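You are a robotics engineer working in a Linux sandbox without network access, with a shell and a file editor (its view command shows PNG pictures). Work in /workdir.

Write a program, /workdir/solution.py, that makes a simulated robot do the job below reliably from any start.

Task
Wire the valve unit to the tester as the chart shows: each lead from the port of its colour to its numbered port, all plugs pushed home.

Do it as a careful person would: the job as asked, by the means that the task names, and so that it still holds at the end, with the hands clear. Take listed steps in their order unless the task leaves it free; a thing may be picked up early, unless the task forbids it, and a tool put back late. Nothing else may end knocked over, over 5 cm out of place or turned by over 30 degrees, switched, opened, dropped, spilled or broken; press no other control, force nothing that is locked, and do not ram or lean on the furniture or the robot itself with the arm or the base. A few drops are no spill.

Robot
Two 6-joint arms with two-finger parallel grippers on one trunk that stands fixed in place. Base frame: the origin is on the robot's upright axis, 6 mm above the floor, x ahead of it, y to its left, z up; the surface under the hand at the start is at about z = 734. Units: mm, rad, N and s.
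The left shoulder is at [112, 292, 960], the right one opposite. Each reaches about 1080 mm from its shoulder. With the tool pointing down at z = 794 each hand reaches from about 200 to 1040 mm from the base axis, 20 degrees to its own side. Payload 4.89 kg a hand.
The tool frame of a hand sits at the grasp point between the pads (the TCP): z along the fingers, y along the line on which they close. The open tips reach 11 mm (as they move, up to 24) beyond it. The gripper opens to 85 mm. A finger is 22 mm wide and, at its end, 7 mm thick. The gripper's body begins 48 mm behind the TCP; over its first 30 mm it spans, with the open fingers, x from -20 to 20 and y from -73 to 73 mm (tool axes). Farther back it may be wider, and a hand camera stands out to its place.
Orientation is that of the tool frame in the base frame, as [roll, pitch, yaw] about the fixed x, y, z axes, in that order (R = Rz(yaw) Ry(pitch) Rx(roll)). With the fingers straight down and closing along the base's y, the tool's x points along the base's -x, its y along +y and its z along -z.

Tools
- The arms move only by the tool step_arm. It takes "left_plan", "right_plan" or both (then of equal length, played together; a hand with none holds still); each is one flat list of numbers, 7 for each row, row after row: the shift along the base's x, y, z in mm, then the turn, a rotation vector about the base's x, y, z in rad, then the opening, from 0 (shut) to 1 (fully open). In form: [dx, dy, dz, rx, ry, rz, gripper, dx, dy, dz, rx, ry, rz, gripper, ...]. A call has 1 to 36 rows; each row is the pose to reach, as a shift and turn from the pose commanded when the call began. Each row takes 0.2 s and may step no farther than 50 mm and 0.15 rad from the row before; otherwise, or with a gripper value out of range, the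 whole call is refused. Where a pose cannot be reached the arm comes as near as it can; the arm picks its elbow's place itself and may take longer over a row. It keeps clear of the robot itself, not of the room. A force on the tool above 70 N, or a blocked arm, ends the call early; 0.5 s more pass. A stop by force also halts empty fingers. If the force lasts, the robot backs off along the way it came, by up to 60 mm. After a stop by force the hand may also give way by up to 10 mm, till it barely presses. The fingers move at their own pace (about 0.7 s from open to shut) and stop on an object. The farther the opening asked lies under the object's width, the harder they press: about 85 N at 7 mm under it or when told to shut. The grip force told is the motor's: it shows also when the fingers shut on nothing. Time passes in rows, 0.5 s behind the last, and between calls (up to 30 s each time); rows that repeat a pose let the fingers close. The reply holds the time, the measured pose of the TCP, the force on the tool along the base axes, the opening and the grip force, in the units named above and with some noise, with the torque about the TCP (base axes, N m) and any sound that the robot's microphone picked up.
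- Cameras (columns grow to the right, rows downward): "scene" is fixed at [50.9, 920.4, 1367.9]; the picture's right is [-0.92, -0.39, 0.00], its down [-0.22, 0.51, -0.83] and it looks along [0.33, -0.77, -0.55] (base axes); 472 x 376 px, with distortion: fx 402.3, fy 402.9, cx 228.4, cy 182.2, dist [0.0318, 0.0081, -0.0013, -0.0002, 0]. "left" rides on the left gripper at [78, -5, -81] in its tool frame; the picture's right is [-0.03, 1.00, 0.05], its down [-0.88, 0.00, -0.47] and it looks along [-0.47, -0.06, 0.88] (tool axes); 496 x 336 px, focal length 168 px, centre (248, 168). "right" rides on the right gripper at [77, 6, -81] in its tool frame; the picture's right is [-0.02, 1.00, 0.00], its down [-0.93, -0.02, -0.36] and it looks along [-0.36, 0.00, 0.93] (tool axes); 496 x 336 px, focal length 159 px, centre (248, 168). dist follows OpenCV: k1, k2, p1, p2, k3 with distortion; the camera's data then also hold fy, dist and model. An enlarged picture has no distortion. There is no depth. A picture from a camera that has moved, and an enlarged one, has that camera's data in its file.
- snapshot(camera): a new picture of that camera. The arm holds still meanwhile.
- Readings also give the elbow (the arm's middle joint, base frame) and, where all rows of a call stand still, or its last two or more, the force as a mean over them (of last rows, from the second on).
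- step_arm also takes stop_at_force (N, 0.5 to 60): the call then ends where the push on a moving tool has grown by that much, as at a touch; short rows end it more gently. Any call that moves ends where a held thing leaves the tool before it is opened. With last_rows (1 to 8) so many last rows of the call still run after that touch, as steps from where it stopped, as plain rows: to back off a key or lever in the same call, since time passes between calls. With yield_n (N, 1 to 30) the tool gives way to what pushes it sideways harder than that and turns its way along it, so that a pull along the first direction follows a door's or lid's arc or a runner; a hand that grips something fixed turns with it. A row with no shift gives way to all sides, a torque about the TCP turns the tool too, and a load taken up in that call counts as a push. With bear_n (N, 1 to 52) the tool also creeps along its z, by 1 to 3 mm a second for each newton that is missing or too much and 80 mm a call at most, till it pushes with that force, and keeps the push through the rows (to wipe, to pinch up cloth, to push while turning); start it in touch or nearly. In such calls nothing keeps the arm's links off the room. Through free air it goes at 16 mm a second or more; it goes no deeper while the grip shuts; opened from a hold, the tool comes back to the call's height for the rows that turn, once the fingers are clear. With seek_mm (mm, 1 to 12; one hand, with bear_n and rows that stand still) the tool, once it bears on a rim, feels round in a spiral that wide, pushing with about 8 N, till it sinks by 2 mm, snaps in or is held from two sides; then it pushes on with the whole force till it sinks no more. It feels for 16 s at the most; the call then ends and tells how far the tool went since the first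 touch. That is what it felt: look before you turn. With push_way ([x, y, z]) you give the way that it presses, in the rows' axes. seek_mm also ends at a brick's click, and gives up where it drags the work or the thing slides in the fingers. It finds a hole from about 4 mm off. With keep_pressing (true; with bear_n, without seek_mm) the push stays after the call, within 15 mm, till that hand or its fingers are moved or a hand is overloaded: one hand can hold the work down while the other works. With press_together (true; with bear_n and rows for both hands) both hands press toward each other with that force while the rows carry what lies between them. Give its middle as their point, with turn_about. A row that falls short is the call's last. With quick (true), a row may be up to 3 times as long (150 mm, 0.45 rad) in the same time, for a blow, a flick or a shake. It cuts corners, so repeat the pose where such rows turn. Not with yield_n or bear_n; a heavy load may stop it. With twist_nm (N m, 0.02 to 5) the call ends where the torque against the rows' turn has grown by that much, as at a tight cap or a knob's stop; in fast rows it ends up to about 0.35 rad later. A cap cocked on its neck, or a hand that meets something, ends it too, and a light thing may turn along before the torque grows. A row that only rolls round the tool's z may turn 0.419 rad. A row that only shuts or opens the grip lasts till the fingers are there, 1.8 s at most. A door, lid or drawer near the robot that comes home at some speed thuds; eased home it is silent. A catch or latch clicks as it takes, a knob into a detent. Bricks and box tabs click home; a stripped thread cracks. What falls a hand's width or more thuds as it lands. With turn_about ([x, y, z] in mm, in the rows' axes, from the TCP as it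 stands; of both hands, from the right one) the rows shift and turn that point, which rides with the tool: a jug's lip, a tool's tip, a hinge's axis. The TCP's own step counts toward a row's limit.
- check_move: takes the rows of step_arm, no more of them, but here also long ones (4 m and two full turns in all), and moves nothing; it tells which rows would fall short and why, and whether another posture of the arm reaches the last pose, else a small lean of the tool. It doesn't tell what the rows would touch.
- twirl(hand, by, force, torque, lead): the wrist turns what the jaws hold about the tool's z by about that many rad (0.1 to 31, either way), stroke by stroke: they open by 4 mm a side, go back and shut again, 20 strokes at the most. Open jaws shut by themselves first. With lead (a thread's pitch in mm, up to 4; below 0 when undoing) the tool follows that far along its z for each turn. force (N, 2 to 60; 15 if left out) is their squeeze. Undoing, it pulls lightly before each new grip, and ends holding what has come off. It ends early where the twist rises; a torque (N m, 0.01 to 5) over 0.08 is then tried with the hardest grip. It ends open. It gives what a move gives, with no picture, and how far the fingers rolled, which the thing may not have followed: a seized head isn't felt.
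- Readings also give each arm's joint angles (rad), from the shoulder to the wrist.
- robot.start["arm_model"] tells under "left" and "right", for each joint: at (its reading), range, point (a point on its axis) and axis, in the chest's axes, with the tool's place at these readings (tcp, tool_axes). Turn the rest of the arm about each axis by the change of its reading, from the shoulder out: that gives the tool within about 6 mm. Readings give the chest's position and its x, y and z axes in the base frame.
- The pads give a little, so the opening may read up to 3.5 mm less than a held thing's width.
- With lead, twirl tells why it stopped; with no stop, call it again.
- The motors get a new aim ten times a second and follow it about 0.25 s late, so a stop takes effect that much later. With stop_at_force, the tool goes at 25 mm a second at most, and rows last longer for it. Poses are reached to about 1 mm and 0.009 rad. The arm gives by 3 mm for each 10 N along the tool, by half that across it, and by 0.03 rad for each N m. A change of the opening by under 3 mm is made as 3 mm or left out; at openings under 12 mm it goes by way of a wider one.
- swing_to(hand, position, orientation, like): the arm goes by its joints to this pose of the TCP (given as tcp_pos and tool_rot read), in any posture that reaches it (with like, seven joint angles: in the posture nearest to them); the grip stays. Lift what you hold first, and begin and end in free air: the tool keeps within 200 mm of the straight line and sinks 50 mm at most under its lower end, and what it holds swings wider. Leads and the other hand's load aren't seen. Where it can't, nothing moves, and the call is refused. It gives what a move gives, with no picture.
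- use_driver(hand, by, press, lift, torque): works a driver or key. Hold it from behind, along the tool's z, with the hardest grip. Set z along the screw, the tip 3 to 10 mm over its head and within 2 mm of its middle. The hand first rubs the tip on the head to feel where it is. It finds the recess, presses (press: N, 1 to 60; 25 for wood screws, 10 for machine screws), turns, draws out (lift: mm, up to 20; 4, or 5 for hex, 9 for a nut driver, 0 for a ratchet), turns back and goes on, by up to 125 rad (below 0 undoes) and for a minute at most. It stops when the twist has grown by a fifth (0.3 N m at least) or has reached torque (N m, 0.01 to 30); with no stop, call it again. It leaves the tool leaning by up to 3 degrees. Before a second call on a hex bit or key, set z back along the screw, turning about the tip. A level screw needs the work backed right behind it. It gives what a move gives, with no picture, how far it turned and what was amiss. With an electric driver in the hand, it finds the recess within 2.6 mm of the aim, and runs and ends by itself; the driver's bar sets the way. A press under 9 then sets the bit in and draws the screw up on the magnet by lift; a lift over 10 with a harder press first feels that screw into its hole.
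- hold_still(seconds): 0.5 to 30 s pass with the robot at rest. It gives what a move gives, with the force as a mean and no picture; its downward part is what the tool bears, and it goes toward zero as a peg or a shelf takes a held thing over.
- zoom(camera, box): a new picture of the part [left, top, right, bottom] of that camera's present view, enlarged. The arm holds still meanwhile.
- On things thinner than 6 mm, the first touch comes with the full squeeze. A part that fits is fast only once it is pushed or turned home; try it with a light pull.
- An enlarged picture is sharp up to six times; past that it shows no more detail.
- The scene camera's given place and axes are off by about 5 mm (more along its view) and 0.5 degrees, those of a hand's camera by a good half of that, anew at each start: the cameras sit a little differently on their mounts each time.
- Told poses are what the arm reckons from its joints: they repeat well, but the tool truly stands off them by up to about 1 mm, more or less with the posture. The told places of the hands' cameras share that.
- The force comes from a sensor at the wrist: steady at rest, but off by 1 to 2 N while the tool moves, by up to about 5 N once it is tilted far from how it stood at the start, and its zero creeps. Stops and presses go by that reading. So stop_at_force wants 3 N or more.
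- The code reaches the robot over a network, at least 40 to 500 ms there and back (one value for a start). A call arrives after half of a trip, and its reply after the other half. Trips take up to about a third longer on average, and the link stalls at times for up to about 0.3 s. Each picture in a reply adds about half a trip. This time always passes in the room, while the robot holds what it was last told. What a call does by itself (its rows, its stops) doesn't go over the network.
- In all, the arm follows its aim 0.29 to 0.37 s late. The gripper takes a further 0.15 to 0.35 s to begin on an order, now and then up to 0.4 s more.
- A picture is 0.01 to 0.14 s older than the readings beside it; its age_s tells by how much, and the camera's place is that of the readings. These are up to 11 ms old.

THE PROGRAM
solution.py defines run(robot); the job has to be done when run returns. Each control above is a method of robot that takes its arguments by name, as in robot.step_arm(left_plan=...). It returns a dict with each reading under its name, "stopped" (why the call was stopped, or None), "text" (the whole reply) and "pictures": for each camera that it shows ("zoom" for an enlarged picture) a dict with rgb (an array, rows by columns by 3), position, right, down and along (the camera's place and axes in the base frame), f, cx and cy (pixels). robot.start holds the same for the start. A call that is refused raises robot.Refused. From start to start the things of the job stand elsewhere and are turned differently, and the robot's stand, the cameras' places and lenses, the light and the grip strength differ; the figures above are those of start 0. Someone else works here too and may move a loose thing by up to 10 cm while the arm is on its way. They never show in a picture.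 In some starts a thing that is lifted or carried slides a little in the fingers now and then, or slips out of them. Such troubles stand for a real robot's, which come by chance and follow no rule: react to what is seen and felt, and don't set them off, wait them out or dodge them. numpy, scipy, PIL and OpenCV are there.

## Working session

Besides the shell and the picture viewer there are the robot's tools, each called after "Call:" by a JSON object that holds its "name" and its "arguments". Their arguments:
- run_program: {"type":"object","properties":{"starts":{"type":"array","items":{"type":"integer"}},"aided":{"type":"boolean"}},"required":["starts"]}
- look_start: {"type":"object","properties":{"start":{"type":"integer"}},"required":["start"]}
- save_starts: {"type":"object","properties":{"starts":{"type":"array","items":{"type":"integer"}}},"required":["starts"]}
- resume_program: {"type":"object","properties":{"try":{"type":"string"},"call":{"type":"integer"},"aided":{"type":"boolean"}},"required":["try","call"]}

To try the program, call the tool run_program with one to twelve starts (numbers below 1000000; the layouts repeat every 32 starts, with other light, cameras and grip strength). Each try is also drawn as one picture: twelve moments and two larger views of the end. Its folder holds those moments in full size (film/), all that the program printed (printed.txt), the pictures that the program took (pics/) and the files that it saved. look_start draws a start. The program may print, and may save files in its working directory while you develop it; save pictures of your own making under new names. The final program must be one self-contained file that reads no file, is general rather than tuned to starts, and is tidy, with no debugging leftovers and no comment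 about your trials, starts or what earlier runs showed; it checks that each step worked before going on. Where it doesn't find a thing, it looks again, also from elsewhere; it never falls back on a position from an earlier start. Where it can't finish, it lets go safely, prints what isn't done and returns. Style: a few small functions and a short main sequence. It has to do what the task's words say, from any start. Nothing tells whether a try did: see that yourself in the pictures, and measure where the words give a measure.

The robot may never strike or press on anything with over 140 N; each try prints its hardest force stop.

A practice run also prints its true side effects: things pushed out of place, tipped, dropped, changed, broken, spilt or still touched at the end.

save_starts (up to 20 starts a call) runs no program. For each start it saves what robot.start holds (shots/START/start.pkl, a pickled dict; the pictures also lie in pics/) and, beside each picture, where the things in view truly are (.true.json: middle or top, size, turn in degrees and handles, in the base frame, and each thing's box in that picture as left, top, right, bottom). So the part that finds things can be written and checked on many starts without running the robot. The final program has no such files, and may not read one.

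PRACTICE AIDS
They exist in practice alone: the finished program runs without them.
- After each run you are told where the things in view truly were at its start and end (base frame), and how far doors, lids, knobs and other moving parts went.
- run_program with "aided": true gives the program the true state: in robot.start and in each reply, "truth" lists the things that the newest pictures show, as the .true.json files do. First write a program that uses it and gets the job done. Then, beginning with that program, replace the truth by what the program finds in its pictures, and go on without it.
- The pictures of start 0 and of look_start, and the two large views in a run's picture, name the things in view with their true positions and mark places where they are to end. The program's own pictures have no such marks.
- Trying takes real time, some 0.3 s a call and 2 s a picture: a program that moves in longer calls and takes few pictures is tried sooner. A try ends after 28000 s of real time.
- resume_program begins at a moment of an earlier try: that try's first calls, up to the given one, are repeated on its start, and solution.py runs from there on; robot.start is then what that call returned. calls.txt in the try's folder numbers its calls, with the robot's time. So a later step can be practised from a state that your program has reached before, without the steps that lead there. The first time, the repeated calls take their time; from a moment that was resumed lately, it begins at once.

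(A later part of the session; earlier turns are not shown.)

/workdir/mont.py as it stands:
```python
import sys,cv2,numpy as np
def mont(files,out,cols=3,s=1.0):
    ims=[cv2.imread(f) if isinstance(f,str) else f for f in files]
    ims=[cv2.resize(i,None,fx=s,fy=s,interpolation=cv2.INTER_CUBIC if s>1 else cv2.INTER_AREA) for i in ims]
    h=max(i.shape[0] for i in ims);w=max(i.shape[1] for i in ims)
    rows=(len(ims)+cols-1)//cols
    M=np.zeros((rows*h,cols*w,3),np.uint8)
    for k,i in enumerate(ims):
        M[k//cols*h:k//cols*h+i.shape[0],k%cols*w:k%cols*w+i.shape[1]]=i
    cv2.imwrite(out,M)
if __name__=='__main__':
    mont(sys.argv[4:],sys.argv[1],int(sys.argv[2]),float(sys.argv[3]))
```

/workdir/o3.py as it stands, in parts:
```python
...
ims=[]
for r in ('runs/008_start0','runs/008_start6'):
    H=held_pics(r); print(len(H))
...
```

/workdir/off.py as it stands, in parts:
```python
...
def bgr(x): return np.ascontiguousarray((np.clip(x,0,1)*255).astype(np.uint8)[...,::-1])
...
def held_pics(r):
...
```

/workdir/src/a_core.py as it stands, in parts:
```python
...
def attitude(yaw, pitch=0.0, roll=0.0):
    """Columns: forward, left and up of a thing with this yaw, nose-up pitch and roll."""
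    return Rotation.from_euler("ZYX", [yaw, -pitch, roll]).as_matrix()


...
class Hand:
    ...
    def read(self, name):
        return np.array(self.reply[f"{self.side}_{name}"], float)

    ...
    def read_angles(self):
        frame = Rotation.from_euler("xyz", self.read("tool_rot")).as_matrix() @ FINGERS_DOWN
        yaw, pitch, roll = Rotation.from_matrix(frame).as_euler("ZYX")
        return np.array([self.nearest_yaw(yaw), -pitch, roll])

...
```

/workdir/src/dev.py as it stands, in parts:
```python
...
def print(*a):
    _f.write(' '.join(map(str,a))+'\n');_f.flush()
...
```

```bash
cd /workdir && cat src/b_survey.py
```

```text
# ---------------------------------------------------------------- the units and the chart

def row_yaw(row):
    """The heading into a unit whose row runs from left to right."""
    along = row[0] - row[-1]
    return np.arctan2(-along[0], along[1])


def best_row(choices, direction, limit):
    """Of some sets of five points, the most even row: its order along the direction, and its points."""
    rows = []
    for points in map(np.array, choices):
        order = np.argsort(points @ direction)
        rows.append((even_row(points[order])[1], order, points[order]))
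    misfit, order, points = min(rows, key=lambda row: row[0], default=(np.inf, None, None))
    return (order, points) if misfit < limit else None


def spot_tester(hand):
    """Roughly where the middle of the teal tester is."""
    home = hand.aim
    hand.balance_white(hand.look().rgb[:hand.size[1] // 2])
    for shift in ((0, 0, 0), (-80, 120, 0), (60, -60, 0), (-150, 0, 0)):
        hand.move(home + shift, (0, 0.2, 0))
        sheet = level_sheet(hand.look(), np.array([700.0, 250.0, BENCH_GUESS + 80]), 0.0, (450, 600), 3.0)
        teal = ndimage.binary_closing(colour_mask(sheet.rgb, "teal", 0.3), iterations=3)
        found = sheet.blobs(ndimage.binary_fill_holes(teal), 10000, 80000, 25)
        if found:
            return found[0]
    raise Failed("the tester was not found")


def see_labels(sheet):
    """The white number labels on the tester's top."""
    teal = colour_mask(sheet.rgb, "teal", 0.22)
    if not teal.any():
        return None
    white = ndimage.binary_fill_holes(teal) & ~teal & (sheet.rgb.min(-1) > np.median(sheet.rgb[teal].max(-1)))
    labels = sheet.blobs(ndimage.binary_fill_holes(ndimage.binary_closing(white, iterations=3)), 350, 1300, 12)
    return best_row(itertools.combinations(labels[:10], 5), -sheet.v, 0.1)


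def see_caps(sheet):
    """The coloured caps on the valve unit, told apart from its orange connectors."""
    caps = [sheet.blobs(colour_mask(sheet.rgb, colour, 0.3, rivals=(28,)), 200, 1000, 12)[:4] for colour in LEADS]
    return best_row(itertools.product(*caps), -sheet.v, 0.2)


def locate_row(hand, middle, yaw, see):
    """Places a row of five marks on top of a unit from two sides. Gives their order and points."""
    eyes, rows = [], []
    for ahead, aside in ((0, 60), (0, -60), (-50, 0), (30, 130), (30, -130), (-80, 80)):
        hand.peer(middle + attitude(yaw) @ (ahead, aside, 0), 260, (yaw, 0, 0), slant=0.3)
        view = hand.look(box(middle, yaw, (90, 190, 0)))
        found = see(level_sheet(view, middle, yaw, (110, 220), 1.0))
        if found:
            eyes.append(view.eye)
            rows.append(found[1])
        if len(rows) == 2:
            return found[0], np.array([triangulate(eyes, pair) for pair in zip(*rows)])
    raise Failed("the marks on a unit were not found")


def see_socket(view, near, yaw, search=10.0):
    """The middle of the concentric rings of a socket near a point on a unit's face, or None."""
    sheet = Sheet(view, near, UP, heading(yaw + np.pi / 2), (search + 12, search + 12), 0.25)
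    smooth = cv2.GaussianBlur(np.sqrt(sheet.rgb), (0, 0), 1.0)
    slope = np.gradient(smooth, axis=0) + 1j * np.gradient(smooth, axis=1)
    edges = (slope ** 2).sum(-1)
    edges /= np.abs(edges) + 0.25 * np.percentile(np.abs(edges), 90) + 1e-9
    offsets = np.arange(-12, 12.1, 0.25)
    offsets = offsets[:, None] + 1j * offsets
    rings = sum(np.exp(-2 * (np.abs(offsets) - r) ** 2) / r for r in SOCKET_RADII)
    kernel = rings * np.exp(2j * np.angle(offsets)) / rings.sum()
    score = sum(cv2.matchTemplate(part(edges).astype(np.float32), part(kernel).astype(np.float32), cv2.TM_CCORR)
                for part in (np.real, np.imag))
    if score.max() < 0.25:
        return None
    return sheet.point(*np.add(ndimage.center_of_mass(np.maximum(score - 0.85 * score.max(), 0)), 48))


def fit_sockets(sightings, guess):
    """The sockets' places and the error of the camera's mount (shift, turn) that best explain the sightings."""
    def misses(x):
        shift, turn, ports = x[:3], Rotation.from_rotvec(x[3:6]).as_matrix(), x[6:].reshape(-1, 3)
        off = [np.cross(turn @ (view.axes @ (ports[i] - view.eye) - shift), unit(view.axes @ (seen - view.eye)))
               for view, i, seen in sightings]
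        return np.r_[np.ravel(off) / 0.2, shift / 3.0, x[3:6] / 0.005]

    fit = least_squares(misses, np.r_[np.zeros(6), guess.ravel()], loss="soft_l1", x_scale="jac")
    return fit.x[6:].reshape(-1, 3), fit.x[:3], fit.x[3:6], 0.2 * np.percentile(np.abs(fit.fun), 90)


def measure_ports(hand, guess):
    """Looks at a row of sockets with the hand turned many ways; that also corrects its camera's mount."""
    yaw, sightings = row_yaw(guess), []
    whole = [(range(5), 225, 0.47, turn) for turn in ((0, 0.35, 0), (0.7, 0.35, 0), (-0.7, 0.35, 0), (0, 0.3, 0.4), (0, 0.3, -0.4))]
    for farther in (0, 25):
        for which, distance, slant, turn in whole + [([i], 185, 0.7, (0, 0, 0)) for i in (0, 4)]:
            middle = guess[which].mean(0)
            hand.peer(middle, distance + farther, np.add(turn, (yaw, 0, 0)), slant)
            view = hand.look(box(middle, yaw, (0, 24 * len(which), 25)))
            seen = [(view, i, see_socket(view, guess[i], yaw)) for i in which]
            sightings += [s for s in seen if s[2] is not None]
        if np.bincount([s[1] for s in sightings], minlength=5).min() >= 4:
            ports, shift, turn, miss = fit_sockets(sightings, guess)
            row, misfit = even_row(ports)
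            if miss < 0.6 and misfit < 0.02:
                hand.shift, hand.turn = shift, turn
                return row
    raise Failed("the sockets of a unit could not be measured")


def read_chart(hand, middle, yaw):
    """The leads' colours in the chart's rows 1 to 5, from the top down. The chart leans behind the units."""
    frame = attitude(yaw)
    for aside, back, tilt in ((-60, 40, 0.9), (-160, 20, 0.9), (40, 20, 0.9), (-100, 0, 0.7), (-220, 0, 0.7)):
        hand.move(middle + frame @ (-back, aside, 250), (yaw, tilt, 0), rest=2)
        face = attitude(yaw, 1.05)
        sheet = Sheet(hand.look(), middle + frame @ (250, 0, 130), face[:, 0], face[:, 1], (220, 450), 2.0)
        bars = [sheet.blobs(ndimage.binary_fill_holes(colour_mask(sheet.rgb, colour, 0.25)), 1500, 16000)[:3] for colour in LEADS]
        found = best_row(itertools.product(*bars), -sheet.u, 0.5)
        if found and even_row(found[1] @ sheet.u[:, None])[1] < 0.2:
            return [LEADS[i] for i in found[0]]
    raise Failed("the chart could not be read")


class Port:
    def __init__(self, owner, hand, colour, place, yaw):
        self.owner, self.hand, self.colour, self.place, self.yaw = owner, hand, colour, place, yaw
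        self.home, self.tries = False, 0


class Bench:
    """The work place. Its middle is on the bench top between the units, in line with their faces."""

    def __init__(self, robot):
        self.hands = left, right = Hand(robot, "left"), Hand(robot, "right")
        for hand in self.hands:
            hand.balance_white(hand.look().rgb[:hand.size[1] // 2])
        _, labels = locate_row(left, spot_tester(left), 0.0, see_labels)
        tester = measure_ports(left, labels + attitude(row_yaw(labels)) @ (-20, 0, -31))
        self.yaw = row_yaw(tester)
        self.frame = attitude(self.yaw)
        self.middle = tester[-1] + self.frame @ (0, -70, -56)
        self.park(left)
        order, caps = locate_row(right, tester[-1] + self.frame @ (35, -240, 25), self.yaw, see_caps)
        valve = measure_ports(right, np.c_[(caps - 34 * heading(row_yaw(caps)))[:, :2], tester[:, 2]])
        chart = read_chart(right, (tester[-1] + valve[0]) / 2, self.yaw)
        self.park(right)
        self.rows = {"tester": tester, "valve unit": valve}
        self.ports = [Port("tester", left, colour, place, self.yaw) for colour, place in zip(chart, tester)]
        self.ports += [Port("valve unit", right, LEADS[i], place, row_yaw(valve)) for i, place in zip(order, valve)]
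        self.top = {hand: self.middle[2] for hand in self.hands}
        self.sheets, self.plugs = {}, []

    def local(self, points):
        return (points - self.middle) @ self.frame

    def park(self, hand, back=150, out=300):
        if hand.aim[2] < self.middle[2] + TRAVEL - 10:
            hand.move(np.r_[hand.aim[:2], self.middle[2] + TRAVEL], rest=0)
        hand.move(self.middle + self.frame @ (-back, hand.sign * out, 300), (self.yaw, -0.08, 0), 85, rest=2)

    def room(self, points):
        """How far each point is from the units and from the plugs that sit in them."""
        gaps = []
        for owner, row in self.rows.items():
            frame, foot = attitude(row_yaw(row)), np.r_[row[2, :2], self.middle[2]]
            taken = [(p.place - foot) @ frame for p in self.ports if p.home and p.owner == owner]
            at = (points - foot) @ frame
            for low, high in BLOCKS[owner] + [(p - (60, 8, 14), p + (0, 8, 8)) for p in taken]:
                gaps.append(np.linalg.norm(at - np.clip(at, low, high), axis=-1))
        return np.min(gaps, axis=0)
```

```bash
cd /workdir && cat src/c_plugs.py
```

```text
# ---------------------------------------------------------------- finding plugs

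def dark_mask(rgb):
    value = rgb.max(-1)
    return (value > 0) & (value < 0.5 * np.percentile(value, 80)) & (np.ptp(rgb, axis=-1) < 0.1)


def match_plug(view, colour, near, grain):
    """Matches a plug's top view (coloured body, black boot, then cord) near a point."""
    sheet = level_sheet(view, near, 0.0, (60, 60), grain)
    own, dark = (mask.astype(np.float32) for mask in (colour_mask(sheet.rgb, colour), dark_mask(sheet.rgb)))
    offsets = np.arange(-40, 40 + grain / 2, grain)
    offsets = offsets[:, None] + 1j * offsets

    def match(yaw):
        turned = offsets * np.exp(-1j * yaw)

        def patch(start, end, half):
            inside = np.minimum.reduce([turned.real - start, end - turned.real, half - np.abs(turned.imag)])
            return np.clip(0.5 + inside / 4, 0, 1).astype(np.float32)

        body = patch(-HALF_LENGTH, HALF_LENGTH, HALF_WIDTH)
        coloured = 1.6 * body - 0.6 * patch(-HALF_LENGTH - 7, HALF_LENGTH + 7, HALF_WIDTH + 5) + patch(-39, -30, 3)
        score = cv2.matchTemplate(own, coloured, cv2.TM_CCORR) + cv2.matchTemplate(dark, patch(-28, -16, 3.5), cv2.TM_CCORR)
        at = np.unravel_index(score.argmax(), score.shape)
        return Plug(colour, sheet.point(*np.add(at, len(offsets) // 2)), yaw, score.max() / body.sum())

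    rough = max(map(match, np.radians(np.arange(-180, 180, 12))), key=lambda plug: plug.score)
    return max(map(match, rough.yaw + np.radians(np.arange(-8, 9, 2))), key=lambda plug: plug.score)


def see_plugs(bench, view, sheet, colour):
    """The loose plugs of a colour on a sheet of the bench top, leaving out where the units hide it."""
    plugs = []
    for near in sheet.blobs(colour_mask(sheet.rgb, colour), 70, 4000, 8):
        if bench.room(np.linspace(near + 2 * UP, view.eye, 150)).min() > 0 and bench.local(near)[0] < 120:
            plugs.append(match_plug(view, colour, near, sheet.grain))
    return [plug for plug in plugs if plug.score > 0.45]


def survey(bench, back=150, out=300):
    """Each hand looks over its half of the bench; notes the loose plugs."""
    plugs = []
    for hand in bench.hands:
        bench.park(hand, back, out)
    for hand in bench.hands:
        middle = bench.middle + bench.frame @ (-back - 10, hand.sign * (out - 30), HALF_WIDTH)
        view = hand.look(box(middle, bench.yaw, (200, 290, 0)))
        bench.sheets[hand] = sheet = level_sheet(view, middle, bench.yaw, (240, 310), 1.0)
        hand.balance_white(level_sheet(view, middle, bench.yaw, (120, 200), 4.0).rgb)
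        plugs += [plug for colour in LEADS for plug in see_plugs(bench, view, sheet, colour)]
    bench.plugs = []
    for plug in sorted(plugs, key=lambda plug: -plug.score):
        same = [p for p in bench.plugs if p.colour == plug.colour]
        wanted = sum(port.colour == plug.colour and not port.home for port in bench.ports)
        if len(same) < wanted and all(np.linalg.norm(p.place - plug.place) > 25 for p in same):
            bench.plugs.append(plug)


def other_end(bench, plug):
    """Where the lead's other plug is, if that is known."""
    ends = [port.place for port in bench.ports if port.home and port.colour == plug.colour]
    ends = ends or [p.place for p in bench.plugs if p.colour == plug.colour]
    return max(ends, key=lambda end: np.linalg.norm(end - plug.place), default=plug.place)


def choose_next(bench):
    """The open port and loose plug to join next: so that its cord drags and covers the others least."""
    def cost(pair):
        port, plug = pair
        end, bend = other_end(bench, plug), port.place - 130 * heading(port.yaw)
        cord = np.vstack([np.linspace(port.place, bend, 14), np.linspace(bend, (bend + end) / 2, 25)])[:, :2]
        covered = sum(np.linalg.norm(cord - p.place[:2], axis=1).min() < 45 for p in bench.plugs if p is not plug)
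        ahead, aside, _ = bench.local(plug.place)
        drag = max(0.0, np.linalg.norm(end - port.place) - 500)
        return 300 * covered + 2 * drag - ahead + max(0.0, abs(aside) - 280) + 150 * (port.tries // 2)

    pairs = []
    for port in (port for port in bench.ports if not port.home and port.tries < 10):
        plugs = [plug for plug in bench.plugs if plug.colour == port.colour]
        if plugs:
            plug = max(plugs, key=lambda p: port.hand.sign * bench.local(p.place)[1])
            unseen = sum(p.colour == port.colour and not p.home for p in bench.ports) > len(plugs)
            if not unseen or port.hand.sign * bench.local(plug.place)[1] > 0:
                pairs.append((port, plug))
    return min(pairs, key=cost, default=None)


def look_close(bench, hand, plug):
    """Finds the plug again from right above it, following it if it has been moved."""
    for _ in range(4):
        yaw = hand.nearest_yaw(plug.yaw)
        hand.move(np.r_[(plug.place + 60 * heading(yaw))[:2], bench.top[hand] + TRAVEL], (yaw, 0, 0), 85, rest=2)
        view = hand.look(box(plug.place - 15 * heading(yaw), yaw, (85, 110, 0)))
        sheet = level_sheet(view, plug.place, yaw, (130, 160), 0.5)
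        found = see_plugs(bench, view, sheet, plug.colour)
        if not found:
            break
        before, plug = plug, max(found, key=lambda p: p.score - np.linalg.norm(p.place - plug.place) / 200)
        if np.linalg.norm(plug.place - before.place) < 20 and np.cos(plug.yaw - before.yaw) > 0.8:
            return plug, sheet
    raise Failed("the plug is no longer where it was seen")


def trace_lead(sheet, plug):
    """Places along a plug and its cord: distance ahead of the plug's middle, point, heading."""
    stations = [(t, plug.place + t * heading(plug.yaw), plug.yaw) for t in (-3, 0, -7, 5, -11, 10, -15, 15, -18, 18)]
    own = ndimage.gaussian_filter(colour_mask(sheet.rgb, plug.colour).astype(np.float32), 1.5 / sheet.grain)
    path, yaw = [plug.place - t * heading(plug.yaw) for t in (20, 28)], plug.yaw
    while len(path) < 18:
        yaws = yaw + np.linspace(-0.7, 0.7, 21)
        ahead = np.array([[path[-1] - t * heading(y) for t in (6, 8, 10, 14)] for y in yaws])
        scores = sheet.sample(own, ahead).mean(1)
        if scores.max() < 0.15:
            break
        yaw = yaws[scores.argmax()]
        path.append(path[-1] - 8 * heading(yaw))
    for i in range(3, len(path) - 1):
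        dx, dy, _ = path[i - 1] - path[i + 1]
        stations.append((-20 - 8 * i, path[i], np.arctan2(dy, dx)))
    return stations


def see_held(hand, colour, expected):
    """The held plug's middle from the TCP (forward, left, up) and its pitch, from its outline."""
    tcp, frame = hand.read("tcp_pos"), attitude(*hand.read_angles())
    view = hand.look(box(tcp + frame @ expected, hand.angles[0], (25, 12, 9)))
    tcp = view.eye - hand.shift @ view.axes - frame @ hand.lens
    mask = ndimage.binary_opening(colour_mask(cv2.GaussianBlur(view.rgb, (0, 0), 0.8), colour, 0.3), iterations=3)
    outlines, _ = cv2.findContours(mask.astype(np.uint8), cv2.RETR_EXTERNAL, cv2.CHAIN_APPROX_NONE)
    middle = tuple(view.project(tcp + frame @ expected))
    outlines = [o for o in outlines if len(o) > 150]
    if not outlines:
        raise Failed("no plug is seen in the fingers")
    outline = max(outlines, key=lambda o: cv2.pointPolygonTest(o, middle, True))[::3, 0]

    def misses(x):
        sides = ConvexHull(view.project(tcp + (x[:3] + PLUG_CORNERS @ attitude(0, x[3]).T) @ frame.T)).equations
        return (outline @ sides[:, :2].T + sides[:, 2]).max(1)

    x = np.r_[expected, 0.0]
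    for loss, scale in (("soft_l1", 4.0), ("cauchy", 1.5)):
        fit = least_squares(misses, x, loss=loss, f_scale=scale, x_scale=(1, 1, 1, 0.05))
        x = fit.x
    print('held', x, 'expected', expected, np.median(np.abs(fit.fun)))  #DBG
    if np.median(np.abs(fit.fun)) > 3:
        raise Failed("the plug does not sit square in the fingers")
    return x[:3], x[3], (view.eye - tcp) @ frame
```

```bash
cd /workdir && cat src/d_act.py src/e_main.py src/dev.py build.sh lg.sh off.py
```

```text
# ---------------------------------------------------------------- picking up

def gripper_points(opening):
    """Points on the outside of the gripper and its camera, from between the fingertips."""
    heights = np.arange(0, 131, 5.0)
    half = opening / 2
    wide = np.interp(heights, (0, 12, 38, 50, 70, 93, 110), (half + 8, half + 13, half + 14, half + 31, 55, 66, 50))
    deep = np.interp(heights, (0, 35, 40, 70, 93, 110), (11, 11, 14, 18, 20, 38))
    body = [np.c_[a * deep, b * wide, heights] for a in (-1, 0, 1) for b in np.linspace(-1, 1, 9)]
    return np.vstack(body + [box(np.array([-78, 0, 112]), 0.0, (20, 22, 18))])


def plan_grasp(bench, hand, plug, sheet, tries):
    """The best hold on a lead: round the plug if there is room, else wherever it can be drawn out by."""
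    others = np.any([colour_mask(sheet.rgb, colour, 0.3) for colour in LEADS if colour != plug.colour], axis=0)
    clutter = others | colour_mask(sheet.rgb, plug.colour) | (dark_mask(sheet.rgb) & (bench.room(sheet.points) > 25))
    thick = ndimage.binary_opening(clutter, iterations=int(3.5 / sheet.grain))
    on_plug = others & (np.abs((sheet.points - plug.place) @ attitude(plug.yaw) + (2, 0, 0)) < (26, 5, 9)).all(-1)
    raised = clutter if on_plug.sum() * sheet.grain ** 2 > 12 else thick
    luck, grasps = np.random.default_rng(tries), []
    for along, point, yaw in trace_lead(sheet, plug):
        on_body = along > -20
        half = HALF_WIDTH if on_body else CORD / 2
        holds = [(0, 1.5, 5), (0, 1.5, 3), (0, 6, 4), (0, 8.5, 3), (0.25, 6, 3), (-0.25, 6, 3), (0.5, 9.5, 3), (-0.5, 9.5, 3)]
        for roll, height, play in holds if on_body else [(0, 0.5, 4)]:
            angles = (hand.nearest_yaw(yaw), 0, roll)
            tips = np.r_[point[:2], bench.top[hand] + height]
            opening = 2 * (half + play)
            if bench.room(tips + gripper_points(opening) @ attitude(*angles).T).min() < 1.5:
                continue
            x, y = np.meshgrid(np.arange(-12.5, 13), np.arange(-half - play - 9, half + play + 9.5))
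            under = point + np.dstack([x, y, 0 * x]) @ attitude(yaw).T
            in_way = np.where(np.abs(y) > half + 2.5, sheet.sample(raised if height > 5 else clutter, under), sheet.sample(others, under))
            ready = -8 < along < 1 and roll == 0 and height < 5
            cost = in_way.sum() + 0.3 * abs(along + 3) + 2 * height - play + 20 * abs(roll) + 12 * (not ready) + 25 * (not on_body)
            grasps.append(Grasp(cost + luck.uniform(0, 15 * max(0, tries - 2)), tips, angles, opening, along, ready))
    for grasp in sorted(grasps, key=lambda grasp: grasp.cost)[:25]:
        if hand.reaches(grasp.tips + TIPS * attitude(*grasp.angles)[:, 2], grasp.angles):
            print('grasp', plug, grasp)  #DBG
            return grasp
    raise Failed("there is no room to take hold of the lead")


def take(bench, hand, grasp):
    axis = attitude(*grasp.angles)[:, 2]
    place = grasp.tips + TIPS * axis
    hand.move(place + (bench.top[hand] + TRAVEL - place[2]) / axis[2] * axis, grasp.angles, grasp.opening, rest=0)
    hand.move(place + 30 * axis, grasp.angles, step=25, rest=0)
    if not hand.move(place, grasp.angles, step=3, stop_at_force=6):
        if np.linalg.norm(hand.aim - place) > 4.5:
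            raise Failed("the fingers met something on the way down")
        hand.move(hand.aim + 1.2 * UP)
    gap = hand.grip(0)
    print('gap', gap, hand.read('tcp_pos') - place)  #DBG
    if not (11 < gap < 17.5 if grasp.along > -20 else 0.6 < gap < 8):
        raise Failed("the fingers did not shut on the lead alone")


def free_spot(bench, hand, near, plug=None):
    """A clear place on the bench near a point, with room for the hand and within reach of a plug's cord."""
    sheet = bench.sheets[bench.hands[int(bench.local(near)[1] < 0)]]
    colours = [colour for colour in LEADS if not plug or colour != plug.colour]
    clear = ndimage.distance_transform_edt(~np.any([colour_mask(sheet.rgb, c, 0.18) for c in colours], axis=0)) * sheet.grain
    points, clear = sheet.points[::5, ::5], clear[::5, ::5]
    ahead, aside, _ = np.moveaxis(bench.local(points), -1, 0)
    way = np.linalg.norm(points - near, axis=-1)
    cost = way - 10 * np.minimum(clear, 42) - 10 * np.minimum(bench.room(points + 48 * UP), 85)
    cost += 1e4 * ((ahead > -40) | (ahead < -270) | (np.abs(aside) > 460))
    if plug:
        end = other_end(bench, plug)
        cost += 30 * np.maximum(0, np.linalg.norm(points - end, axis=-1) - max(500, np.linalg.norm(near - end))) + 1e3 * (way < 40)
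    return points.reshape(-1, 3)[cost.argmin()]


def feel_bench(bench, hand):
    """The bench's height, by a touch with the fingertips."""
    spot = free_spot(bench, hand, bench.middle + bench.frame @ (-130, hand.sign * 280, 0))
    spot = np.r_[spot[:2], bench.top[hand] + TIPS]
    hand.move(spot + 120 * UP, (bench.yaw, 0, 0), 15, rest=0)
    hand.move(spot + 12 * UP, rest=0)
    hand.move(spot - 10 * UP, step=1.2, stop_at_force=5)
    print('bench', hand.read("tcp_pos")[2] - TIPS, bench.top[hand])  #DBG
    if not hand.reply["stopped"]:
        raise Failed("the bench top was not felt")
    return hand.read("tcp_pos")[2] - TIPS


def carry(hand, place, angles=None):
    """Moves what is held, minding the pull on its cord."""
    if not hand.move(place, angles, step=20, stop_at_force=10) and hand.reply["stopped"]:
        raise Failed("the lead caught or slipped on the way")


def lay_down(bench, hand, place, yaw):
    """Lowers what is held until it meets the bench, and lets go."""
    hand.move(np.r_[place[:2], hand.aim[2]], (yaw, 0, 0), step=20, stop_at_force=10, rest=0)
    hand.move(np.r_[hand.aim[:2], bench.top[hand] + TIPS + 2.5], step=10, stop_at_force=4)
    hand.grip(float(hand.read("finger_gap")) + 12)


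def draw_out(bench, hand, plug, grasp):
    """Takes a lead that is held awkwardly to a clear place, to pick its plug up anew there."""
    spot = free_spot(bench, hand, plug.place, plug)
    print('draw out', bench.local(plug.place), bench.local(spot))  #DBG
    place = grasp.tips + spot - plug.place + 0.5 * max(0, -grasp.along - 30) * unit(spot - plug.place)
    carry(hand, hand.aim + 14 * attitude(*grasp.angles)[:, 2])
    carry(hand, np.r_[place[:2], hand.aim[2]])
    lay_down(bench, hand, place, grasp.angles[0])


# ---------------------------------------------------------------- plugging in

def line_up(hand, port, expected):
    """Looks at the held plug; gives the TCP's place and angles that put its pin's tip at the socket's mouth."""
    middle, pitch, eye = see_held(hand, port.colour, expected)
    if abs(middle[2] - expected[2]) < 2.5 and abs(pitch) < 0.07:    # it has not slid: its height is best known from the bench
        middle, pitch = eye + (middle - eye) * (expected[2] - eye[2]) / (middle[2] - eye[2]), 0.0
    if not (-2.5 < middle[0] < 12 and middle[2] > -TIPS - 0.5 and abs(pitch) < 0.2):
        raise Failed("the plug has slid in the fingers")
    angles = (hand.nearest_yaw(port.yaw), 0.012 - pitch, 0)
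    return port.place - attitude(*angles) @ (middle + attitude(0, pitch) @ (HALF_LENGTH + PIN, 0, 0)), angles


def push_home(hand, port, mouth, angles, patient):
    """Pushes harder and harder until the plug snaps in or bottoms; gives up early if the pin is on the face."""
    way = heading(port.yaw)
    for force in (24, 36, 48, 58):
        hand.move(mouth + (PIN + 2 + 0.36 * force) * way, angles, step=1.6, stop_at_force=force)
        depth = (hand.read("tcp_pos") - mouth) @ way
        print('push', force, 'depth', depth, hand.heard)  #DBG
        if "snap" in hand.heard and depth > PIN - 3:
            return True
        if depth < (2.0 if patient else 2.5) and (force > 24 or not patient):
            return False
    return depth > PIN - 1


def holds_fast(hand, port):
    """Tries the seated plug with a light pull."""
    seated, way = hand.read("tcp_pos"), heading(port.yaw)
    hand.move(seated - 5 * way, step=0.6, stop_at_force=5)
    return (seated - hand.read("tcp_pos")) @ way < 2.0


def plug_in(bench, hand, port, expected):
    way = heading(port.yaw)
    before = port.place - 48 * way - expected[2] * UP
    carry(hand, hand.aim + 30 * UP)
    lift = before + 30 * UP
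    carry(hand, np.r_[hand.aim[:2], lift[2]] + min(0.0, (before - hand.aim) @ way - 45) * way)
    carry(hand, lift - 45 * way, (hand.nearest_yaw(port.yaw), 0, 0))
    carry(hand, lift - 20 * way)
    for feeling in (False, True, True):
        hand.move(lift - 20 * way, rest=2)
        mouth, angles = line_up(hand, port, expected)
        carry(hand, mouth - 12 * way + 25 * UP, angles)
        carry(hand, mouth - (4 if feeling else 8) * way)
        if feeling:
            hand.move(bear_n=14, seek_mm=5, push_way=way.tolist(), rest=2)
            tip = hand.read("tcp_pos") + attitude(*hand.read_angles()) @ ((port.place - mouth) @ attitude(*angles))
            mouth = mouth + (tip - port.place) - ((tip - port.place) @ way) * way
        if push_home(hand, port, mouth, angles, feeling) and holds_fast(hand, port):
            hand.grip(27)
            return
        hand.move(mouth - 15 * way, step=2)
        carry(hand, lift)
    raise Failed("the plug did not go home")


def connect(bench, port, plug):
    """One go at a port: plugs it, or first brings the plug to where it can be taken well."""
    hand = port.hand
    port.tries += 1
    across = -hand.sign * bench.local(plug.place)[1]
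    if across > -60:
        bench.park(bench.hands[hand is bench.hands[0]], out=min(400 + across, 650))
    plug, sheet = look_close(bench, hand, plug)
    grasp = plan_grasp(bench, hand, plug, sheet, port.tries)
    take(bench, hand, grasp)
    if grasp.ready:
        plug_in(bench, hand, port, np.array([-grasp.along, 0, bench.top[hand] + HALF_WIDTH - hand.read("tcp_pos")[2]]))
        port.home = True
    else:
        draw_out(bench, hand, plug, grasp)


def let_go(bench, hand, plug):
    """After a mishap: puts down whatever the fingers still hold."""
    if hand.opening == 0 and hand.read("finger_gap") > 0.6 and hand.aim[2] > bench.top[hand] + TIPS + 12:
        here = np.r_[hand.aim[:2], plug.place[2]]
        lay_down(bench, hand, free_spot(bench, hand, here, plug), hand.angles[0])
    elif hand.opening == 0:
        hand.grip(float(hand.read("finger_gap")) + 12)
    hand.move(hand.aim + 50 * attitude(*hand.angles)[:, 2], rest=0)


def inspect(bench):
    """Looks down on both rows of ports; each must hold a plug of its colour with no pin showing."""
    for owner, row in bench.rows.items():
        ports = [port for port in bench.ports if port.owner == owner]
        hand, yaw = ports[0].hand, ports[0].yaw
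        hand.peer(row[2] - HALF_LENGTH * heading(yaw), 190, (yaw, 0, 0), slant=0.05)
        view = hand.look(box(row[2] - HALF_LENGTH * heading(yaw), yaw, (50, 125, 0)))
        for port in ports:
            seat = port.place - HALF_LENGTH * heading(yaw)
            plug = match_plug(view, port.colour, seat, 0.5)
            print('inspect', owner, port.colour, (plug.place - seat) @ attitude(yaw), round(plug.yaw - yaw, 2), plug.score)  #DBG
        bench.park(hand)


def run(robot):
    try:
        bench = Bench(robot)
        print([(p.colour, p.place) for p in bench.ports])  #DBG
        survey(bench)
        bench.top = {hand: feel_bench(bench, hand) for hand in bench.hands}
    except Failed as trouble:
        print(f"Nothing is wired: {trouble}.")
        return
    while not all(port.home for port in bench.ports):
        for back, out in ((150, 300), (230, 380), (90, 220)):
            survey(bench, back, out)
            pair = choose_next(bench)
            if pair:
                break
        else:
            break
        print('== next', pair[0].owner, pair[0].colour, bench.local(pair[1].place), ' '.join('%s(%d,%d|%.2f)' % (p.colour[0], *bench.local(p.place)[:2], p.score) for p in bench.plugs))  #DBG
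        _keep(bench)  #DBG
        try:
            connect(bench, *pair)
        except Failed as trouble:
            print(f"The {pair[0].colour} plug for the {pair[0].owner} needs another go: {trouble}.")
            let_go(bench, pair[0].hand, pair[1])
    for hand in bench.hands:
        bench.park(hand)
    inspect(bench)
    missing = [f"{port.colour} at the {port.owner}" for port in bench.ports if not port.home]
    print("Not plugged in: " + ", ".join(missing) + "." if missing else "All five leads are wired.")

import pickle as _pk, traceback as _tb
_f=open('log.txt','w')
def print(*a):
    _f.write(' '.join(map(str,a))+'\n');_f.flush()
np.set_printoptions(precision=2,suppress=True,linewidth=200)
class _Rec:
    def __init__(s,r):
        s._r=r; s.start=r.start; s.Refused=r.Refused; s.log=[('start',{},dict(r.start))]; s.n=0
    def __getattr__(s,name):
        def f(**k):
            r=getattr(s._r,name)(**k); s.log.append((name,k,dict(r))); s.n+=1
            if name=='step_arm':
                h='left' if 'left_plan' in k else 'right'
                std=('stopped','text','clock','truth','pictures','chest position','chest axes')
                print('  #%d'%s.n,'F%s'%k.get('stop_at_force',''),r.get('clock'),h[0],*[r.get(h+q) for q in ('_tcp_pos','_tool_rot','_ft_force','_finger_gap','_gripper_force')],(r['stopped'] or '')[:90],{a:str(v)[:110] for a,v in r.items() if a not in std and not a.startswith(('left_','right_','stopped in')) and 'joints allow' not in a} or '')
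            else: print('  #%d'%s.n,name,k if name=='zoom' else r['text'][:200].replace('\n',' | '))
            return r
        return f
def _keep(b):
    H=lambda h:{k:v for k,v in vars(h).items() if k not in ('robot','reply')}
    _pk.dump(dict(hands=[H(h) for h in b.hands],ports=[{**vars(p),'hand':p.hand.side} for p in b.ports],top=[b.top[h] for h in b.hands],**{k:getattr(b,k) for k in ('yaw','frame','middle','rows')}),open('state%d.pkl'%b.hands[0].robot.n,'wb'))
_run=run
def run(robot):
    rec=_Rec(robot)
    try: _run(rec)
    except Exception: print(_tb.format_exc())
    finally: _pk.dump(rec.log,open('rec.pkl','wb'))
#!/bin/bash
# dev build (logs to log.txt, rec.pkl) by default; "final" strips the #DBG lines
cd /workdir
if [ "$1" = final ]; then cat src/[a-e]_*.py | grep -v '#DBG' > solution.py; else cat src/[a-e]_*.py src/dev.py > solution.py; fi
python3 -m py_compile solution.py
#!/bin/bash
# compact log
grep -v '^  #' $1/log.txt | sed -E 's/np.float[0-9]*//g; s/array//g; s/([0-9]\.[0-9][0-9])[0-9]*/\1/g; s/Plug\(colour=.*score=\(([0-9.]*)\)\) Grasp/\1 /; s/tips=\([^)]*\), //; s/ +/ /g; s/^The .* needs another go/FAIL/' | sed -E '/^== next/s/\] .*/]/' | awk '/^== next/{printf "\n"} {printf "%s; ", $0} END{print ""}'
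import pickle,glob,sys,os
for f in sorted(glob.glob('src/[a-e]_*.py')): exec(open(f).read())
from mont import mont
np.set_printoptions(precision=2,suppress=True,linewidth=200)
def bgr(x): return np.ascontiguousarray((np.clip(x,0,1)*255).astype(np.uint8)[...,::-1])
def zooms(r):
    log=pickle.load(open(r+'/rec.pkl','rb'))
    return [(i,k['camera'],x['pictures']['zoom']) for i,(n,k,x) in enumerate(log) if n=='zoom'],log
Z3=np.zeros(3)
def load_state(f):
    d=pickle.load(open(f,'rb')); b=Bench.__new__(Bench); b.hands=[]
    for h in d['hands']:
        H=Hand.__new__(Hand); vars(H).update(h); b.hands.append(H)
    b.ports=[]
    for p in d['ports']:
        P=Port.__new__(Port); vars(P).update(p); P.hand=b.hands[p['hand']=='right']; b.ports.append(P)
    b.top=dict(zip(b.hands,d['top'])); b.sheets={}; b.plugs=[]
    for k in ('yaw','frame','middle','rows'): setattr(b,k,d[k])
    return b
def states(r): return sorted((int(f.split('state')[-1][:-4]),f) for f in glob.glob(r+'/state*.pkl'))
def held_pics(r):
    Zs,log=zooms(r); S=states(r); out=[]
    for i,c,p in Zs:
        q=log[i-1][2]
        if log[i-1][0]=='step_arm' and 11<q[c+'_finger_gap']<18 and q[c+'_gripper_force']>20:
            b=load_state([f for n,f in S if n<i][-1]); h=b.hands[c=='right']; h.reply=q
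            T=[t for t in log[i][2].get('truth',[]) if 'plug' in t['name']]
            t=min(T,key=lambda t:np.linalg.norm(t['centre']-h.read('tcp_pos'))) if T else None
            out.append((i,h,View(p,h.gains,h.shift,h.turn),t))
    return out
```

```bash
cd /workdir && ls runs v | head -80; cat > t_h.py <<'E'
from off import *
ims=[]
for r in ('runs/008_start0','runs/008_start6'):
    for i,h,v,t in held_pics(r):
        tcp,fr=h.read('tcp_pos'),attitude(*h.read_angles())
        c=(np.array(t['centre'])-tcp)@fr
        print(r[-1],i,h.side,t['name'],c,h.read('finger_gap'),v.rgb.shape,v.f, {k:t[k] for k in t if k not in('name','centre')} if i<100 else '')
        im=bgr(v.rgb); cv2.putText(im,'%s %d %s'%(r[-1],i,np.round(c,1)),(5,20),0,0.6,(255,255,255),2); ims.append(im)
import numpy as np
ims=[cv2.resize(i,(372,252)) for i in ims]
while len(ims)%5: ims.append(ims[0]*0)
cv2.imwrite('v/held_all.png',np.vstack([np.hstack(ims[k:k+5]) for k in range(0,len(ims),5)]))
E
python3 t_h.py
```

```text
runs:
002_start1
003_start0
004_start0
005_start0
006_start0
007_start0
007_start1
007_start2
007_start3
007_start5
007_start6
007_start7
007_start8
008_start0
008_start6

v:
a.png
b.png
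0 75 right red test plug [  8.13  -0.45 -17.88] 15.0 (336, 496, 3) 760.4 {'size': [15.0, 15.0, 40.0], 'yaw': -39.0, 'tilt': 90, 'foot_top_z': [814.0, 829.0]}
0 97 right red test plug [  7.7   -0.3  -18.44] 15.0 (336, 496, 3) 765.4 {'size': [15.0, 15.0, 40.0], 'yaw': 2.0, 'tilt': 88, 'foot_top_z': [813.0, 829.0]}
0 136 left red test plug [  6.71   0.2  -18.7 ] 15.0 (336, 496, 3) 818.5 
0 163 right green test plug [  8.8   -0.21 -18.8 ] 15.3 (336, 496, 3) 765.4 
0 173 right green test plug [  8.61  -0.46 -19.  ] 15.0 (336, 496, 3) 760.4 
0 199 right red test plug [ 10.85   0.02 -18.28] 15.0 (336, 496, 3) 783.0 
0 221 right red test plug [  7.31  -0.68 -18.23] 15.0 (336, 496, 3) 765.4 
0 307 right blue test plug [  6.76  -0.29 -18.41] 15.3 (336, 496, 3) 765.4 
0 396 right purple test plug [  8.33  -0.38 -18.78] 15.3 (336, 496, 3) 775.4 
0 406 right purple test plug [  8.19  -0.68 -19.61] 15.0 (336, 496, 3) 767.8 
0 431 right yellow test plug [  8.39  -0.48 -19.3 ] 15.3 (336, 496, 3) 775.4 
0 486 left yellow test plug [  7.34  -0.67 -18.51] 15.0 (336, 496, 3) 825.4 
0 508 left yellow test plug [  6.05   0.05 -16.12] 15.0 (336, 496, 3) 817.3 
0 530 left yellow test plug [  4.95   0.18 -16.42] 15.0 (336, 496, 3) 817.3 
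0 571 right red test plug [ 11.    -0.07 -18.65] 15.0 (336, 496, 3) 775.4 
0 593 right yellow test plug [  7.36  -0.14 -18.32] 15.0 (336, 496, 3) 765.4 
0 615 left yellow test plug [  4.33   0.09 -19.22] 15.0 (336, 496, 3) 806.8 
0 637 left yellow test plug [ 11.61   0.06 -18.1 ] 15.3 (336, 496, 3) 830.5 
0 743 right yellow test plug [  8.02  -0.53 -19.09] 15.0 (336, 496, 3) 760.4 
0 765 right yellow test plug [  7.88  -0.6  -17.7 ] 15.0 (336, 496, 3) 760.4 
0 787 right yellow test plug [  4.76   0.03 -17.49] 15.0 (336, 496, 3) 760.4 
0 824 right red test plug [  3.66  -0.36 -17.91] 15.0 (336, 496, 3) 760.4 
0 883 left green test plug [  7.98   0.14 -18.42] 15.3 (336, 496, 3) 817.3 
0 1187 right yellow test plug [  3.33  -0.22 -18.39] 15.0 (336, 496, 3) 754.6 
0 1332 right yellow test plug [  4.25  -0.4  -18.51] 15.3 (336, 496, 3) 754.6 
0 1354 right yellow test plug [ 10.71   0.11 -19.35] 15.3 (336, 496, 3) 775.4 
6 92 right yellow test plug [  6.57   0.81 -18.7 ] 15.2 (336, 496, 3) 841.9 {'size': [15.0, 15.0, 40.0], 'yaw': 100.0, 'tilt': 90, 'foot_top_z': [813.0, 828.0]}
6 114 left green test plug [  7.39   0.57 -17.9 ] 14.7 (336, 496, 3) 809.9 
6 140 right red test plug [  7.41   0.43 -19.12] 15.2 (336, 496, 3) 841.9 
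6 176 left red test plug [  7.07  -0.23 -18.11] 14.7 (336, 496, 3) 809.9 
6 202 left yellow test plug [  5.32   0.56 -18.18] 15.2 (336, 496, 3) 793.0 
6 225 left blue test plug [  8.68   0.49 -18.5 ] 14.7 (336, 496, 3) 809.9 
6 307 left purple test plug [  7.99   0.24 -18.64] 15.2 (336, 496, 3) 809.9 
6 361 right blue test plug [  6.76   0.39 -18.6 ] 15.2 (336, 496, 3) 841.9 
6 384 right blue test plug [  6.85   0.49 -17.71] 14.7 (336, 496, 3) 841.9 
6 407 right yellow test plug [  6.88   0.14 -19.12] 15.2 (336, 496, 3) 841.9 
6 429 right green test plug [  6.98   0.1  -18.89] 15.2 (336, 496, 3) 841.9 
6 516 right purple test plug [  7.06   0.   -18.79] 15.2 (336, 496, 3) 841.9 
6 526 right purple test plug [  7.37   0.85 -18.34] 14.7 (336, 496, 3) 832.9 
```

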